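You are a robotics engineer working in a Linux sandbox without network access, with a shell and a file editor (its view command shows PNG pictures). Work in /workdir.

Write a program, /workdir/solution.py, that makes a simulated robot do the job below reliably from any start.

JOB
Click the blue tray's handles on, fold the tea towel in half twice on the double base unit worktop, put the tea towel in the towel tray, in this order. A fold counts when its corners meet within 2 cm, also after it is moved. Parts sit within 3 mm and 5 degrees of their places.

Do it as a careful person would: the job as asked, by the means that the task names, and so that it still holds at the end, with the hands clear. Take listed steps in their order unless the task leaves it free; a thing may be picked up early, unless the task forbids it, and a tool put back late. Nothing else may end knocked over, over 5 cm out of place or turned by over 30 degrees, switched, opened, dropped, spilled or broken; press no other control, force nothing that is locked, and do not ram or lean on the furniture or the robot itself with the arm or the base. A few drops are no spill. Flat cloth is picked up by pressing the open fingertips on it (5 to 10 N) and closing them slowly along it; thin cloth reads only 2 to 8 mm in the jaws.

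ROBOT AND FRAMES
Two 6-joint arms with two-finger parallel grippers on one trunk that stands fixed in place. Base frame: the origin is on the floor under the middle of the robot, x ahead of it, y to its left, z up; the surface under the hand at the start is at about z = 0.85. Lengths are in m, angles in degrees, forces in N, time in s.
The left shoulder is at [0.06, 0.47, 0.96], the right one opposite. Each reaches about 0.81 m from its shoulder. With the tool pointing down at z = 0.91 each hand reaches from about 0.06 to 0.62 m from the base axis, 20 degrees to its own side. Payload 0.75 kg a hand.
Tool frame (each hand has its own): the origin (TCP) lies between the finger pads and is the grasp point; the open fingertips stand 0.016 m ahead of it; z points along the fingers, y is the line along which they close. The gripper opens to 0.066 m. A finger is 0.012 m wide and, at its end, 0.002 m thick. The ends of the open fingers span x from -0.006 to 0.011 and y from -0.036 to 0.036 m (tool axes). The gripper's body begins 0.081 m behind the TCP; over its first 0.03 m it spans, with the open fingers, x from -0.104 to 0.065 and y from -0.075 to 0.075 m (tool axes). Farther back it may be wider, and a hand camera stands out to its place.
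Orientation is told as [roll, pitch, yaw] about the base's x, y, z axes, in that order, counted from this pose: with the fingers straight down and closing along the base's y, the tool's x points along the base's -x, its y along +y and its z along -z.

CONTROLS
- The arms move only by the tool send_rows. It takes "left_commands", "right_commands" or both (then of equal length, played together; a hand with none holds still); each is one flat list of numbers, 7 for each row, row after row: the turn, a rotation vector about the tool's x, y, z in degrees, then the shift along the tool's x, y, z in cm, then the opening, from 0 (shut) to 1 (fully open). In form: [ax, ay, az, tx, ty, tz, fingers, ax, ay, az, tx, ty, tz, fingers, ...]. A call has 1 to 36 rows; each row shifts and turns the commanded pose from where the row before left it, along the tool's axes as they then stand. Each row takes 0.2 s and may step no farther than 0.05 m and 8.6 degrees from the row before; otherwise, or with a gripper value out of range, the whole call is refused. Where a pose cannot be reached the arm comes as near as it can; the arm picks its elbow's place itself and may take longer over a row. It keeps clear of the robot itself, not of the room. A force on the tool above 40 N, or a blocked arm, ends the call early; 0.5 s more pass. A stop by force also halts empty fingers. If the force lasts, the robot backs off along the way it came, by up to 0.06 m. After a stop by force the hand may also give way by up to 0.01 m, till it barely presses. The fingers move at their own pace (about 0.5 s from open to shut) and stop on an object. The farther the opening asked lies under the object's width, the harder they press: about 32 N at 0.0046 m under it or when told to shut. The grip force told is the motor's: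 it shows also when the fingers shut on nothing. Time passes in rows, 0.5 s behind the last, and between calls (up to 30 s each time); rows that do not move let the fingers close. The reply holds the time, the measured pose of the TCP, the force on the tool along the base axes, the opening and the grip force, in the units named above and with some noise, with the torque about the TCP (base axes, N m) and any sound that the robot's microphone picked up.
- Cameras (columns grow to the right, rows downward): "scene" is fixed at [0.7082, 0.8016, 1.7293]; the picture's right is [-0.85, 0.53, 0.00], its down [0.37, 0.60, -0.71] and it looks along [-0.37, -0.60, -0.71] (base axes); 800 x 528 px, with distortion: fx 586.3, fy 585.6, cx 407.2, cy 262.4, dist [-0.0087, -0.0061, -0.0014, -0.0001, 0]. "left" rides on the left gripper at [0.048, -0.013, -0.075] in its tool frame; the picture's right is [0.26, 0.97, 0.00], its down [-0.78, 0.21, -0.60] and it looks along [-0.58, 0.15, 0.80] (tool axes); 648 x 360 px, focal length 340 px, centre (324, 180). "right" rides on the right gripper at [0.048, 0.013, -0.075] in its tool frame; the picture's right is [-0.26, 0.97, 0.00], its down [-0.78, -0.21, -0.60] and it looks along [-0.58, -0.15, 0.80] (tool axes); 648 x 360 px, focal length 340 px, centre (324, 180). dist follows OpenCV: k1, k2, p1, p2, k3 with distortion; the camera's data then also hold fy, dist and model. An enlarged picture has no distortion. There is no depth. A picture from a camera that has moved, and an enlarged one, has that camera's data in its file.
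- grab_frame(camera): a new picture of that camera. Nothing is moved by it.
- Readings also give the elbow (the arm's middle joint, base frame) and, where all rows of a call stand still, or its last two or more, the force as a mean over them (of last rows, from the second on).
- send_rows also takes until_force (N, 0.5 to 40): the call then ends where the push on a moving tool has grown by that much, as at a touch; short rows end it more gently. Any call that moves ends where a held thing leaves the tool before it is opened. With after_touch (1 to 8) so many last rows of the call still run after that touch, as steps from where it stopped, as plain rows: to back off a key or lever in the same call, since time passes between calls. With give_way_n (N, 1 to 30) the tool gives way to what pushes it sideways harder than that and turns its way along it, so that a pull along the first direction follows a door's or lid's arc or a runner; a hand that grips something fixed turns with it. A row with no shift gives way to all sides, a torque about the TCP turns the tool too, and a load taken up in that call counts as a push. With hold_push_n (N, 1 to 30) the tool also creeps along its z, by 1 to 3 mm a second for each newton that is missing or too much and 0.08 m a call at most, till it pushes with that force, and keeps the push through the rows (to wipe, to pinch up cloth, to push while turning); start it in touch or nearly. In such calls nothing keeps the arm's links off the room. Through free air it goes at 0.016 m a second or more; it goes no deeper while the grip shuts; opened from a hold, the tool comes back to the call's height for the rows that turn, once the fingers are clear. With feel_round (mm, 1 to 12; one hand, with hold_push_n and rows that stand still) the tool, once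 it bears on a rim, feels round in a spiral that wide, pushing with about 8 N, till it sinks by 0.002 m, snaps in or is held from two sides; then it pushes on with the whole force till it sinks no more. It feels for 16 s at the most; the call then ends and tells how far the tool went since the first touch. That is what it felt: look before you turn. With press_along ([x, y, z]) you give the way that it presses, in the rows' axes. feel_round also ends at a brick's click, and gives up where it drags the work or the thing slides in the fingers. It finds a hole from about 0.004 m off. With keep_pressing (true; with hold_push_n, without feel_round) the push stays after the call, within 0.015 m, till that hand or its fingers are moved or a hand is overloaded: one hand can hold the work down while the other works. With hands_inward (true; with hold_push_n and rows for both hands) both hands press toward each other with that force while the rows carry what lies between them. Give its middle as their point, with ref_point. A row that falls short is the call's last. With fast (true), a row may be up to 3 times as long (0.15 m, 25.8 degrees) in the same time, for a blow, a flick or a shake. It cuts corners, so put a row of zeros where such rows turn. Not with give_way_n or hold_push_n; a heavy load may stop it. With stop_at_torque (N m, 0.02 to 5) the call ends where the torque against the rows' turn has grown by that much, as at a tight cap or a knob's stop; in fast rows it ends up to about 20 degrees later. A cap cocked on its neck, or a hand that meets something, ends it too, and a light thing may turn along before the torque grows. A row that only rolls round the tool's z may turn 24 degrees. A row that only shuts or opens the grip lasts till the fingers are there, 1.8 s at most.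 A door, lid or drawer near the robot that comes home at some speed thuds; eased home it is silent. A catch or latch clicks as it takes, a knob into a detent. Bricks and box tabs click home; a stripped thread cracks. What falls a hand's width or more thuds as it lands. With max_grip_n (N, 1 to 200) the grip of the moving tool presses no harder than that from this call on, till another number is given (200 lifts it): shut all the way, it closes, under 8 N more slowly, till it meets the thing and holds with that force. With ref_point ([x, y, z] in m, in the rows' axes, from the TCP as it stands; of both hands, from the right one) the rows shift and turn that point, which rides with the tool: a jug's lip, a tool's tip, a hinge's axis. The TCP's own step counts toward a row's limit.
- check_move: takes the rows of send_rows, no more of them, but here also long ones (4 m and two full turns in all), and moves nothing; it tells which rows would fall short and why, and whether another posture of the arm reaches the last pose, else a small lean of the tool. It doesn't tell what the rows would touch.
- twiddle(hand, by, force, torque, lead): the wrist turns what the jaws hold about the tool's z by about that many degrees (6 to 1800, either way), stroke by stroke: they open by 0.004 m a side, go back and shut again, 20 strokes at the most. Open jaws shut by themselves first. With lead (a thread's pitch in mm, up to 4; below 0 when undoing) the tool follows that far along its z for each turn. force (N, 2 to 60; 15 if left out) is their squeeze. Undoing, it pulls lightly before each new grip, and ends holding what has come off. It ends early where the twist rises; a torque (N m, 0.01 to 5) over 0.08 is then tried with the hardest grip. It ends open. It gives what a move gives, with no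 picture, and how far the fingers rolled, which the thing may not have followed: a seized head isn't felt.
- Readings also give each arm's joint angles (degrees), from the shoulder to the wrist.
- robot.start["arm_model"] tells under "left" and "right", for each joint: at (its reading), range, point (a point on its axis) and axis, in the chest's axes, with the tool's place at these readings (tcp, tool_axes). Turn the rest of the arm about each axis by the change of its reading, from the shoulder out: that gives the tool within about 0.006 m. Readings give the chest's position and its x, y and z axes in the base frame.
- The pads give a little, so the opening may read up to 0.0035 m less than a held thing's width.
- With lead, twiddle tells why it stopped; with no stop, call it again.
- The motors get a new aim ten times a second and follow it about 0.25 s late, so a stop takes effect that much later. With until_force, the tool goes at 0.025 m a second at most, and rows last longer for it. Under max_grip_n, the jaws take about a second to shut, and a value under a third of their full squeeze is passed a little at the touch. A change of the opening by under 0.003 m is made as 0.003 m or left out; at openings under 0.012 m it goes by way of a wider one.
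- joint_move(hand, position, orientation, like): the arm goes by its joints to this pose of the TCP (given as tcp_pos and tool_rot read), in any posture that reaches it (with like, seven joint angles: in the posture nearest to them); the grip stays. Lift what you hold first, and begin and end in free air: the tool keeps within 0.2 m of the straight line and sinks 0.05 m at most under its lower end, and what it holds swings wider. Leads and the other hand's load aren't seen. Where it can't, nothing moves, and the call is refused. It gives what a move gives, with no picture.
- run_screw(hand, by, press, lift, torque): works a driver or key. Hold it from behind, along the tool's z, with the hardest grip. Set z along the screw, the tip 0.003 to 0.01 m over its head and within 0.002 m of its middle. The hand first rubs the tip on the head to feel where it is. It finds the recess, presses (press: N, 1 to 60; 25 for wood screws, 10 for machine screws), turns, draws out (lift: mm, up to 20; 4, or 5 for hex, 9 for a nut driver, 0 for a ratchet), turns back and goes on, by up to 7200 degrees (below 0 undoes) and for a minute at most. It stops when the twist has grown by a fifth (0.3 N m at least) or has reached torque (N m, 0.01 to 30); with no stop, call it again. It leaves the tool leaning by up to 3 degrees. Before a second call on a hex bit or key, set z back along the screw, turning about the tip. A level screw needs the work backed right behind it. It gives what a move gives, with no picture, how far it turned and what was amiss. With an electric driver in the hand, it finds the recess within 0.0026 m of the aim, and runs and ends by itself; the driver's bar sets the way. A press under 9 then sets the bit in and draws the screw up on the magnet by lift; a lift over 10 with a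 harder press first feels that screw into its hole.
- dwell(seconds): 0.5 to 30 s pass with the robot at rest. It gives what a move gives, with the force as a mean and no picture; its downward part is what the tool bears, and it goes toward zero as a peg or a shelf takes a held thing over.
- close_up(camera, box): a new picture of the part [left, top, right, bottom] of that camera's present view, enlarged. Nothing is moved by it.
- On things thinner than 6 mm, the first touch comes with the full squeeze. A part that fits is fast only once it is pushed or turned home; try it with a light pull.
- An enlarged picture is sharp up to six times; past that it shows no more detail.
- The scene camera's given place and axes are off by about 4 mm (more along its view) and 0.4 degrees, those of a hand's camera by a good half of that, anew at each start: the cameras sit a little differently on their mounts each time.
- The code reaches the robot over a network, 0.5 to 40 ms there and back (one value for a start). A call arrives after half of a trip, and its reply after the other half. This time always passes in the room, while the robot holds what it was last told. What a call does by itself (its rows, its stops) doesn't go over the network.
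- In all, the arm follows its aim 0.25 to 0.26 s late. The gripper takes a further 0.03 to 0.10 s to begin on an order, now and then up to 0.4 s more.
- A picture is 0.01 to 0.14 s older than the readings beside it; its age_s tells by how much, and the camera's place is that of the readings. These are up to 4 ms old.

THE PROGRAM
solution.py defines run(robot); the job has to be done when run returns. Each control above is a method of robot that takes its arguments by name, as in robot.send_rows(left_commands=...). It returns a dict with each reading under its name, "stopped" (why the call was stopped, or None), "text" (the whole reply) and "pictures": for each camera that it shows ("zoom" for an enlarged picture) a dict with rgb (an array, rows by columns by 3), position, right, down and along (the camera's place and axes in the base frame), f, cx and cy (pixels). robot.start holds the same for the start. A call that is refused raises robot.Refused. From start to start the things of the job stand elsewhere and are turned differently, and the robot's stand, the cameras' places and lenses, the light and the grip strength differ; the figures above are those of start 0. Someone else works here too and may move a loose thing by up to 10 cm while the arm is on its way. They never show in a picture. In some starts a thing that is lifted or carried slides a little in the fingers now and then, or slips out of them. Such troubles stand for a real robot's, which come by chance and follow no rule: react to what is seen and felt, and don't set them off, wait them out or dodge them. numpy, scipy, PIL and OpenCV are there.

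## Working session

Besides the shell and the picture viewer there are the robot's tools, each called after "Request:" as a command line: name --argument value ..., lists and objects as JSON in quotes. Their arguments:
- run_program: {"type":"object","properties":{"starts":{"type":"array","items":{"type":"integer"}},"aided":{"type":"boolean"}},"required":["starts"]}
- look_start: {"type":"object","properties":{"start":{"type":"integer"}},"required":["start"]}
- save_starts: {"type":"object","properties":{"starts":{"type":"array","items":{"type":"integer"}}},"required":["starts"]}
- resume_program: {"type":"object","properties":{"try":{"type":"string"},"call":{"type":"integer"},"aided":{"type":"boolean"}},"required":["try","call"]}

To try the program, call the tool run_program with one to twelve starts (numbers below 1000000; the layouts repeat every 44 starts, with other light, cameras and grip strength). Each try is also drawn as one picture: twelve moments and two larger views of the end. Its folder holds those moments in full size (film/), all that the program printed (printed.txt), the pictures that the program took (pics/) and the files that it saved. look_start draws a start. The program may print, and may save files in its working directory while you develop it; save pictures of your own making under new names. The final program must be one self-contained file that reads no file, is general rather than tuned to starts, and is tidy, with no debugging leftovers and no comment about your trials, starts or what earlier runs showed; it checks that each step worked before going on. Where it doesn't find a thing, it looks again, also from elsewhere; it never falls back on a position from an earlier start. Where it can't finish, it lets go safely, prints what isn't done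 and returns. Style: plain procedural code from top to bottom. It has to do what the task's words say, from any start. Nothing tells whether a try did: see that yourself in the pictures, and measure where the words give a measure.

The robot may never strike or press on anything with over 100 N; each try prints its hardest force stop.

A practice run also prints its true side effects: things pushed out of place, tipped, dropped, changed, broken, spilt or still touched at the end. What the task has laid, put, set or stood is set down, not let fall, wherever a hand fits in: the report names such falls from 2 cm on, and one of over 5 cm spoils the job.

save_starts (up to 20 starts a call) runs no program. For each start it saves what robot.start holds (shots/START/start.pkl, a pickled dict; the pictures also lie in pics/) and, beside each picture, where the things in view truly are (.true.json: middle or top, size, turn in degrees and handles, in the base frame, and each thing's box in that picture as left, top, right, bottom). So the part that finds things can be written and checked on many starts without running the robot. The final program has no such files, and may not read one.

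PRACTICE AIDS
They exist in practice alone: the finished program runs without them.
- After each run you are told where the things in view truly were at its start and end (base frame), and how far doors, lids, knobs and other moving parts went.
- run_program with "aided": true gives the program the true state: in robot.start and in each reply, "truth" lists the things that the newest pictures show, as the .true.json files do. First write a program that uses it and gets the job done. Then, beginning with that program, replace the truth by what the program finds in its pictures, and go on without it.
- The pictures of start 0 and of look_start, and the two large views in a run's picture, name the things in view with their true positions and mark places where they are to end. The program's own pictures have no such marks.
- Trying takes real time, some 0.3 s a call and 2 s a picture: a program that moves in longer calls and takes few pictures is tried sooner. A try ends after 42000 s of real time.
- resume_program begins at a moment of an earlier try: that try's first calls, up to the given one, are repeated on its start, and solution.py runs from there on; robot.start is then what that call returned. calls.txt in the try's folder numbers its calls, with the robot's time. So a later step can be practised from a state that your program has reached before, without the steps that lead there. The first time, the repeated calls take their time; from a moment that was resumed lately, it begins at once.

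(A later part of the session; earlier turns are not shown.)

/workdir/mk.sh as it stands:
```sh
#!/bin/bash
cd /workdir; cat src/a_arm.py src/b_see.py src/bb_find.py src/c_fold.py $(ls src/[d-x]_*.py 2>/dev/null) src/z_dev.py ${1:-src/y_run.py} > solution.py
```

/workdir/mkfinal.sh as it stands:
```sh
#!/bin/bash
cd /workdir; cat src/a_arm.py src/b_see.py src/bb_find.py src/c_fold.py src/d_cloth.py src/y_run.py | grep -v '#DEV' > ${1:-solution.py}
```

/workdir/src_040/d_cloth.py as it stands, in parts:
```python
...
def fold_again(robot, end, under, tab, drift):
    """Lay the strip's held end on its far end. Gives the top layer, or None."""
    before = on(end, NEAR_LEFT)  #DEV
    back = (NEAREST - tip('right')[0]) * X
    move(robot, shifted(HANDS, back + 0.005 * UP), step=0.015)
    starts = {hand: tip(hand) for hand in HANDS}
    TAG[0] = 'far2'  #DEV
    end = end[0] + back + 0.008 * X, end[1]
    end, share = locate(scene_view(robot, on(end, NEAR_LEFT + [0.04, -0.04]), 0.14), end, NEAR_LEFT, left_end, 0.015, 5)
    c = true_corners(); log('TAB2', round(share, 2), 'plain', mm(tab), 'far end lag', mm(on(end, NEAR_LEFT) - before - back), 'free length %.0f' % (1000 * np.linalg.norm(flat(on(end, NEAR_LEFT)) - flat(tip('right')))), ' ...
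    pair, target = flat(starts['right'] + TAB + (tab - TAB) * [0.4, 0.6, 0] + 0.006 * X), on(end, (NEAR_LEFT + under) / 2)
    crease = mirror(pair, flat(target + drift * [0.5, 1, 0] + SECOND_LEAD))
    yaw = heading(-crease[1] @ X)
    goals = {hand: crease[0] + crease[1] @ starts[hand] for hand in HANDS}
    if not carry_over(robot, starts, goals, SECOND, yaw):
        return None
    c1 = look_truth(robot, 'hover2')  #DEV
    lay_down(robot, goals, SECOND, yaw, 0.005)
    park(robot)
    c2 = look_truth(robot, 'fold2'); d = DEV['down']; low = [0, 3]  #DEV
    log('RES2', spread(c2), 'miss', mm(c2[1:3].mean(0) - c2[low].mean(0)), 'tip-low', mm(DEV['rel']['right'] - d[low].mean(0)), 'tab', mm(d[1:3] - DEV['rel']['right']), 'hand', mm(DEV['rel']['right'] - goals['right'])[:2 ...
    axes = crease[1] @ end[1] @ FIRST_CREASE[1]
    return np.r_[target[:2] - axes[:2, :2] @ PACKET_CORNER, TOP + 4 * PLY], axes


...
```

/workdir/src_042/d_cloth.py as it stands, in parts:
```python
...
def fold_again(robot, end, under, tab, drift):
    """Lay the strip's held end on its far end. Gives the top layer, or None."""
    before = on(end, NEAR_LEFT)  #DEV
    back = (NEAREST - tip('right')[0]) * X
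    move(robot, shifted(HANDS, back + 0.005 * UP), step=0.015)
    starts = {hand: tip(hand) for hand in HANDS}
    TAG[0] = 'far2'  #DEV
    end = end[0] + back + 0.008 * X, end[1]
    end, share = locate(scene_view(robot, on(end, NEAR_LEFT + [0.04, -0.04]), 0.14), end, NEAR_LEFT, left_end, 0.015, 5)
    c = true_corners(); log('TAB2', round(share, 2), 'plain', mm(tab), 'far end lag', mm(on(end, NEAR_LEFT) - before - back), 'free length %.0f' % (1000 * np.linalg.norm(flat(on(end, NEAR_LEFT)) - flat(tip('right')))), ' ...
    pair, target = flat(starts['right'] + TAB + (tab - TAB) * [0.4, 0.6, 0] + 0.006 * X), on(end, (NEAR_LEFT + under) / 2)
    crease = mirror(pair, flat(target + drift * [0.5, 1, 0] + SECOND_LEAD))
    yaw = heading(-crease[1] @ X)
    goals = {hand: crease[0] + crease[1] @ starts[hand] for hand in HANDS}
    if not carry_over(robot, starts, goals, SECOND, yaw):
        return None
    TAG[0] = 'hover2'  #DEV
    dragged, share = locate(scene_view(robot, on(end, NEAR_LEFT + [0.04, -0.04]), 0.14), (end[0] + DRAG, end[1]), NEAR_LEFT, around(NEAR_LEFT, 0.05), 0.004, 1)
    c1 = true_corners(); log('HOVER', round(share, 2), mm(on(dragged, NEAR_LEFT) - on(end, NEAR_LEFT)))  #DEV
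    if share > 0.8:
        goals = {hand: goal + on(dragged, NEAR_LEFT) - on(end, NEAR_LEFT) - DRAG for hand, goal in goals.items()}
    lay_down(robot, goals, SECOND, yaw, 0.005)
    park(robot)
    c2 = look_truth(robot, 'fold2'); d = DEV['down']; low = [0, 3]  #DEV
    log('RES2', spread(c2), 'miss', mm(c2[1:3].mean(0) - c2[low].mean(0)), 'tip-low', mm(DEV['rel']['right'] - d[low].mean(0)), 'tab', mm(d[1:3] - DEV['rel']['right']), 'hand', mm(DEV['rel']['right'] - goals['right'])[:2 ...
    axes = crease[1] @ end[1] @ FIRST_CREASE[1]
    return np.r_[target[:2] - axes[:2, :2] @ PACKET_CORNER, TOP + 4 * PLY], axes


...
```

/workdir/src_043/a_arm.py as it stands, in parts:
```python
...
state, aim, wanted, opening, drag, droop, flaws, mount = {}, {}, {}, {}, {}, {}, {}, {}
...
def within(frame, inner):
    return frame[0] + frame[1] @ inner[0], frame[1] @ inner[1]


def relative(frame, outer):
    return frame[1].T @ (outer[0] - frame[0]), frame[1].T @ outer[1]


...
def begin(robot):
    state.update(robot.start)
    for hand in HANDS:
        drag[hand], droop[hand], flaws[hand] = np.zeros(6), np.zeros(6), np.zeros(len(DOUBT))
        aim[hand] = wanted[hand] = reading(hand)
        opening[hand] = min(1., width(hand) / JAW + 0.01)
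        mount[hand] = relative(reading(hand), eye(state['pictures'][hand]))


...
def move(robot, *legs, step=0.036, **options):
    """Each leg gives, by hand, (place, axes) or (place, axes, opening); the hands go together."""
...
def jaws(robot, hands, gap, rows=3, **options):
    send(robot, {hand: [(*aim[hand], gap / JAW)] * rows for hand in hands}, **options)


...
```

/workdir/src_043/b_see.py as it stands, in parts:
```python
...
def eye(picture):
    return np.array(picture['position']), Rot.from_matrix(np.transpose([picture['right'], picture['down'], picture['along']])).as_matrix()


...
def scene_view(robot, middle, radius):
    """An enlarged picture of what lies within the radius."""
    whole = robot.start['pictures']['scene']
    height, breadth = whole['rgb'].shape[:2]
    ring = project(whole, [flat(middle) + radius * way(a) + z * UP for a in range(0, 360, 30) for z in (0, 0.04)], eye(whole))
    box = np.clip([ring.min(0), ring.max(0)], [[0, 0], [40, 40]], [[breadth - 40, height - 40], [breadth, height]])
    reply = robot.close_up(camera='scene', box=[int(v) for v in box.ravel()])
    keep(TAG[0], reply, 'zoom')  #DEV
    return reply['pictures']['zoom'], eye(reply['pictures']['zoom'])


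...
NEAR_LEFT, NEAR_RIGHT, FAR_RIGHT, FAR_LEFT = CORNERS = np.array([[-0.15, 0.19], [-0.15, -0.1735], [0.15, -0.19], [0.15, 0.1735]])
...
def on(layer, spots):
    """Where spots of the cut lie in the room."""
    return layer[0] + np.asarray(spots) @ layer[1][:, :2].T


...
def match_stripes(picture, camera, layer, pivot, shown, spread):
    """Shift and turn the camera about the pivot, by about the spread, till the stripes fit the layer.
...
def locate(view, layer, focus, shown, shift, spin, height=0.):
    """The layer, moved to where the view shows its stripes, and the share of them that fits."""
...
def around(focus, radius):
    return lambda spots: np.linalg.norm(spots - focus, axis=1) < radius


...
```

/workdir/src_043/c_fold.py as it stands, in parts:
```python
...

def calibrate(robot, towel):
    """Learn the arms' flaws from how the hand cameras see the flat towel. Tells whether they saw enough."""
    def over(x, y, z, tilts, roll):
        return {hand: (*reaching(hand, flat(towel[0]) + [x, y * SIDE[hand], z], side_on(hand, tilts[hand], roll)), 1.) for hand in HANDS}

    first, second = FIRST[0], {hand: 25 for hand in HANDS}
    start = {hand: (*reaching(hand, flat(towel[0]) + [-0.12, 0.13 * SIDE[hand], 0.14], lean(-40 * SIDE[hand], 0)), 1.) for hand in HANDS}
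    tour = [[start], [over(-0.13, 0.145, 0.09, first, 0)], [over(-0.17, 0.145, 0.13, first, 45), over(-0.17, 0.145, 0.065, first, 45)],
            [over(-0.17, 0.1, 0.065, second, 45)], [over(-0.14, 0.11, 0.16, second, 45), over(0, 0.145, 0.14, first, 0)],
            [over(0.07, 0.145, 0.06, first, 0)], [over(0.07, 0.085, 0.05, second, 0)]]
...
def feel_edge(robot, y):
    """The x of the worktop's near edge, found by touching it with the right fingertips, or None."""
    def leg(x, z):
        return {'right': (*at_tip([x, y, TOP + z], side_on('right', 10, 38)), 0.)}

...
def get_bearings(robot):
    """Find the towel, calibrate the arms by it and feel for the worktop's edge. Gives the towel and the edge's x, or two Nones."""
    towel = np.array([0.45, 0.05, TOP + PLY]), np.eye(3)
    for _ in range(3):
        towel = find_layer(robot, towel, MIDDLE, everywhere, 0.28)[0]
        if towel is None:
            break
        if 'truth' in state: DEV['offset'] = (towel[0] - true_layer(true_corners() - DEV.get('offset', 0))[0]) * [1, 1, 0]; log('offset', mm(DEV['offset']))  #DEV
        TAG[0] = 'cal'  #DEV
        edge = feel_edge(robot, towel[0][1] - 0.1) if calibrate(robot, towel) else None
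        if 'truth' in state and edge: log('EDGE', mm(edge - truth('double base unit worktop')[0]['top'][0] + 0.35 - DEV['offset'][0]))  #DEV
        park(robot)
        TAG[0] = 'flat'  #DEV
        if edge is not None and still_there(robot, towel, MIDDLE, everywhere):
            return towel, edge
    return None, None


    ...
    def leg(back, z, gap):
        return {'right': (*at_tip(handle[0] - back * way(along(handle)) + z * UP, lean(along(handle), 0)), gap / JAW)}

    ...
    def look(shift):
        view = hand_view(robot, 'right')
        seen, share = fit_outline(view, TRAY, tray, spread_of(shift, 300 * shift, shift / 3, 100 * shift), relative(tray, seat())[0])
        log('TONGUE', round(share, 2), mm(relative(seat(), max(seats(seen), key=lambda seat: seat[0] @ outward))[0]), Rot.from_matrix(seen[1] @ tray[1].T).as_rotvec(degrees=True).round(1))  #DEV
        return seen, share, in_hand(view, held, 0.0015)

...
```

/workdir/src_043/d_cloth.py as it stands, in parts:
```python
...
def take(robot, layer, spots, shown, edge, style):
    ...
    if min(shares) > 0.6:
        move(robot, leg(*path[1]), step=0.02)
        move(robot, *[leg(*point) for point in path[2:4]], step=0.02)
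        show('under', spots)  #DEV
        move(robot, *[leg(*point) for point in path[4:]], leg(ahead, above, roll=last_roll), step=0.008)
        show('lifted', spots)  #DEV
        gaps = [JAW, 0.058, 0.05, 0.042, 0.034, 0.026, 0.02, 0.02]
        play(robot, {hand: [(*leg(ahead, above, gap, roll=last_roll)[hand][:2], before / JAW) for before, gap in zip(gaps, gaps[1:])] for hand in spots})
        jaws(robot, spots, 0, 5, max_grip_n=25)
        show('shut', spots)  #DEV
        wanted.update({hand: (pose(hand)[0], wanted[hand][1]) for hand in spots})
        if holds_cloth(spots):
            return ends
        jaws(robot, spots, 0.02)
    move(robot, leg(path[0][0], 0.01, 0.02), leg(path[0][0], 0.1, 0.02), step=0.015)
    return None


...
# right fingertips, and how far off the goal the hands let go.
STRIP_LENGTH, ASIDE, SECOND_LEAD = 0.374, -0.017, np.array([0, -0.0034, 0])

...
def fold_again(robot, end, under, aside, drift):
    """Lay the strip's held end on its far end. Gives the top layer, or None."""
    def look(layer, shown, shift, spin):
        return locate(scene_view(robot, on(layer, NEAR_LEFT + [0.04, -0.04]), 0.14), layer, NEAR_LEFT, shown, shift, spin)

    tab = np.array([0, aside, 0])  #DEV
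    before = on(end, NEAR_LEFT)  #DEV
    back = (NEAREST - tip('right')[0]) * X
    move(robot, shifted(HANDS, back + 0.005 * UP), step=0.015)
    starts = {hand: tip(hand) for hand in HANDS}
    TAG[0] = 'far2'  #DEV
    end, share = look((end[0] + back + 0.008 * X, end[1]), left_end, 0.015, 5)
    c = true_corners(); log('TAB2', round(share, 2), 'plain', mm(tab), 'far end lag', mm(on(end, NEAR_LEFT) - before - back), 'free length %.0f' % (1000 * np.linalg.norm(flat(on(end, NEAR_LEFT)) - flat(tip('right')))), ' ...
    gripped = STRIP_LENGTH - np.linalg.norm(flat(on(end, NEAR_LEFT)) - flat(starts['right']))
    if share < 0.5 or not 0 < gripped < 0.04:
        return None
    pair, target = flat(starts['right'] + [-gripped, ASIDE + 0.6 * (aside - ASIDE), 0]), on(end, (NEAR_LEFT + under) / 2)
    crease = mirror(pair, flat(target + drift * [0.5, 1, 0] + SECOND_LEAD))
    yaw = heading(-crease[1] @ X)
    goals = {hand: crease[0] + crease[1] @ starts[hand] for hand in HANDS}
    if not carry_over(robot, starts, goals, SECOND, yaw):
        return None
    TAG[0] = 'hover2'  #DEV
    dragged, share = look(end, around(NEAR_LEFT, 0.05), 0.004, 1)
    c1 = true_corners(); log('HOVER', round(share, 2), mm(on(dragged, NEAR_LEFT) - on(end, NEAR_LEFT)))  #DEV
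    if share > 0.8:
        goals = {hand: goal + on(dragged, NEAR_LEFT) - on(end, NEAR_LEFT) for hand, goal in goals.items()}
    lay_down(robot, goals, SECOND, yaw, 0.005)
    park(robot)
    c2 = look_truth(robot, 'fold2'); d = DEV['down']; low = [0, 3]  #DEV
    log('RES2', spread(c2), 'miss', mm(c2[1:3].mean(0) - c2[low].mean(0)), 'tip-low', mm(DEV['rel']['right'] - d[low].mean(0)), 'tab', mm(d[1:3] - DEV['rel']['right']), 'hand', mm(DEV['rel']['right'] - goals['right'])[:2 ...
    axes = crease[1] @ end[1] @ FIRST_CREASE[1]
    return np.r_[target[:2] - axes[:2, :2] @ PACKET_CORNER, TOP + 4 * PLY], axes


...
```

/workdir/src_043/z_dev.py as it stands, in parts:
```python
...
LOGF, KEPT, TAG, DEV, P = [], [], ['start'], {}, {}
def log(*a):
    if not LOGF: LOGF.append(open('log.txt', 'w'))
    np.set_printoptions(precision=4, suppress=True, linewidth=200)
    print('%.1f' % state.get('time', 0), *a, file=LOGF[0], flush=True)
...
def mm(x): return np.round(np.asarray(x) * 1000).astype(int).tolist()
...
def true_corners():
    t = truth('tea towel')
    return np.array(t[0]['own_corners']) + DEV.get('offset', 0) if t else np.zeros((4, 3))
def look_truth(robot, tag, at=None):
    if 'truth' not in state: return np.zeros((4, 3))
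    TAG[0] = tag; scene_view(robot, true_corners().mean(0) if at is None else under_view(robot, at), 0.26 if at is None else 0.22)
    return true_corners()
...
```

```bash
cd /workdir && python - <<'EOF'
import re
def sub(path, a, b):
    s=open(path).read(); assert s.count(a)==1,(path,a,s.count(a)); open(path,'w').write(s.replace(a,b))
# scene calibration
sub('src/b_see.py',"""    return reply['pictures']['zoom'], eye(reply['pictures']['zoom'])
""","""    return reply['pictures']['zoom'], within(eye(reply['pictures']['zoom']), mount['scene'])
""")
sub('src/a_arm.py',"""    state.update(robot.start)
""","""    state.update(robot.start)
    mount['scene'] = np.zeros(3), np.eye(3)
""")
sub('src/c_fold.py',"""def calibrate(robot, towel):
""","""def calibrate_scene(robot, towel):
    \"\"\"Correct the scene camera's height and tilt by how it sees the flat towel.\"\"\"
    picture, camera = scene_view(robot, towel[0], 0.28)
    camera, share = match_stripes(picture, camera, towel, towel[0], everywhere, np.array([0.004, 0.004, 0.015, 0.007, 0.007, 0.02]))
    log('scene', round(share, 2), mm(camera[0] - eye(picture)[0]), Rot.from_matrix(camera[1] @ eye(picture)[1].T).as_rotvec(degrees=True).round(2))  #DEV
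    if share > 0.8:
        mount['scene'] = relative(eye(picture), camera)


def calibrate_arms(robot, towel):
""")
sub('src/c_fold.py',"""        edge = feel_edge(robot, towel[0][1] - 0.1) if calibrate(robot, towel) else None
""","""        calibrate_scene(robot, towel)
        edge = feel_edge(robot, towel[0][1] - 0.1) if calibrate_arms(robot, towel) else None
""")
sub('src/c_fold.py',"Find the towel, calibrate the arms by it and feel for the worktop's edge. Gives the towel and the edge's x, or two Nones.","Find the towel, calibrate by it and feel for the worktop's edge. Gives the towel and the edge's x, or two Nones.")
# hover look
sub('src/d_cloth.py',"""    def look(layer, shown, shift, spin):
        return locate(scene_view(robot, on(layer, NEAR_LEFT + [0.04, -0.04]), 0.14), layer, NEAR_LEFT, shown, shift, spin)

""","")
sub('src/d_cloth.py',"""    end, share = look((end[0] + back + 0.008 * X, end[1]), left_end, 0.015, 5)
""","""    end = end[0] + back + 0.008 * X, end[1]
    end, share = locate(scene_view(robot, on(end, NEAR_LEFT + [0.04, -0.04]), 0.14), end, NEAR_LEFT, left_end, 0.015, 5)
""")
sub('src/d_cloth.py',"""    TAG[0] = 'hover2'  #DEV
    dragged, share = look(end, around(NEAR_LEFT, 0.05), 0.004, 1)
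    c1 = true_corners(); log('HOVER', round(share, 2), mm(on(dragged, NEAR_LEFT) - on(end, NEAR_LEFT)))  #DEV
    if share > 0.8:
        goals = {hand: goal + on(dragged, NEAR_LEFT) - on(end, NEAR_LEFT) for hand, goal in goals.items()}
""","""    c1 = look_truth(robot, 'hover2')  #DEV
""")
sub('src/d_cloth.py',"np.array([0, -0.0034, 0])","np.array([0, -0.0043, 0])")
sub('src/d_cloth.py',"""        jaws(robot, spots, 0, 5, max_grip_n=25)
""","""        if last_roll != roll:
            move(robot, leg(ahead, above, 0.02, roll=last_roll))
        jaws(robot, spots, 0, 5, max_grip_n=25)
""")
EOF
./mk.sh; LIM=0.006 python dry.py 0 7 14; cat st3.py st7.py | head -80
```

```text
-- 0 calls 108 t 226
    singular left 5 #82 fold_again/carry_over; tray right 2 #105 lay_in_tray
-- 7 calls 112 t 228
    bowl left 6 #67 fold_once/carry_over; singular left 4 #82 take_strip_end/take; tray right 2 #109 lay_in_tray
-- 14 calls 108 t 229
    tray right 2 #65 fold_once/lay_down; tray right 5 #71 take_strip_end/slide; singular left 1 #82 fold_again/carry_over; tray right 3 #84 fold_again/lay_down; tray right 1 #105 lay_in_tray
import re,glob,sys,json,pickle,numpy as np
np.set_printoptions(linewidth=220,suppress=True,precision=1)
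def arr(s): return np.array(json.loads(s),float)
A=r'(\[[-\d, \[\]]*\])'
def T(k):
    t=[t for t in k['truth'] or [] if t['name']=='tea towel']
    return t[0] if t else None
def pk(t):
    c=np.array(t['own_corners']); d=c.mean(0)[:2]-np.array(t['centre'][:2]); b=np.arctan2(d[1],d[0])
    R=np.array([[np.cos(b),np.sin(b),0],[-np.sin(b),np.cos(b),0],[0,0,1]])
    return (c-c[3])@R.T*1000
F=[];E=[]
print('%-10s'%'', 'f: along 0 1 2 | shift along 0 1 2 | shift across 0 1 2 | over | tabs held | tabs hang | sink | w | f e')
for d in sorted(sum([glob.glob('runs/%s_*'%a) for a in sys.argv[1:]],[])):
    m,K=pickle.load(open(d+'/kept.pkl','rb'));L=open(d+'/log.txt').read()
    f=[k for k in K if k['tag']=='fold2' and T(k)];e=[k for k in K if k['tag']=='end' and T(k)]
    if not f or not e: continue
    f,e=pk(T(f[0])),pk(T(e[-1]));F.append(f);E.append(e)
    over=arr(re.findall(r'BROUGHT.* over %s'%A,L)[-1]);held=arr(re.search(r'HELD3 max \d+ %s %s'%(A,A),L)[2])
    hang=re.search(r'tabs %s w (\S+)'%A,L);sink=arr(re.findall(r'shut r err %s'%A,L)[-1])
    D=lambda q:np.linalg.norm(q[:,None]-q,axis=2).max()
    fm=lambda v:' '.join('%3.0f'%x for x in v)
    print('%-10s'%d[5:].replace('_start',' '),L.split('\n')[0][-4:],fm(f[:3,0]),'|',fm((e-f)[:3,0]),'|',fm((e-f)[:3,1]),'|',fm(over),'|',fm(-held[:,2]),'|',fm(-arr(hang[1])),'|',fm(sink),'|',hang[2],'| %.1f %.1f'%(D(f),D(e)))
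np.savez('/tmp/st3.npz',F=F,E=E)
print('f mean',np.mean(F,0)[:3].tolist(),'\nf sd',np.std(F,0)[:3].round(1).tolist())
import re,glob,sys,json,numpy as np
np.set_printoptions(linewidth=220,suppress=True,precision=1)
def arr(s): return np.array(json.loads(s),float)
A=r'(\[[-\d, \[\]]*\])'
R={}
for d in sorted(sum([glob.glob('runs/%s_*'%a) for a in sys.argv[1:]],[])):
    L=open(d+'/log.txt').read().split('\n');tag=None
    for l in L:
        m=re.search(r'LOOK (take\d)',l)
        if m: tag=m[1]
        m=re.search(r'   (under|lifted|shut|settled) ',l)
        if m and tag:
            for h,e in re.findall(r' ([lr]) err %s'%A,l): R.setdefault((tag,h,m[1]),[]).append(arr(e))
for k in sorted(R): print(k,len(R[k]),'mean',np.mean(R[k],0),'sd',np.std(R[k],0),'min',np.min(R[k],0),'max',np.max(R[k],0))
```

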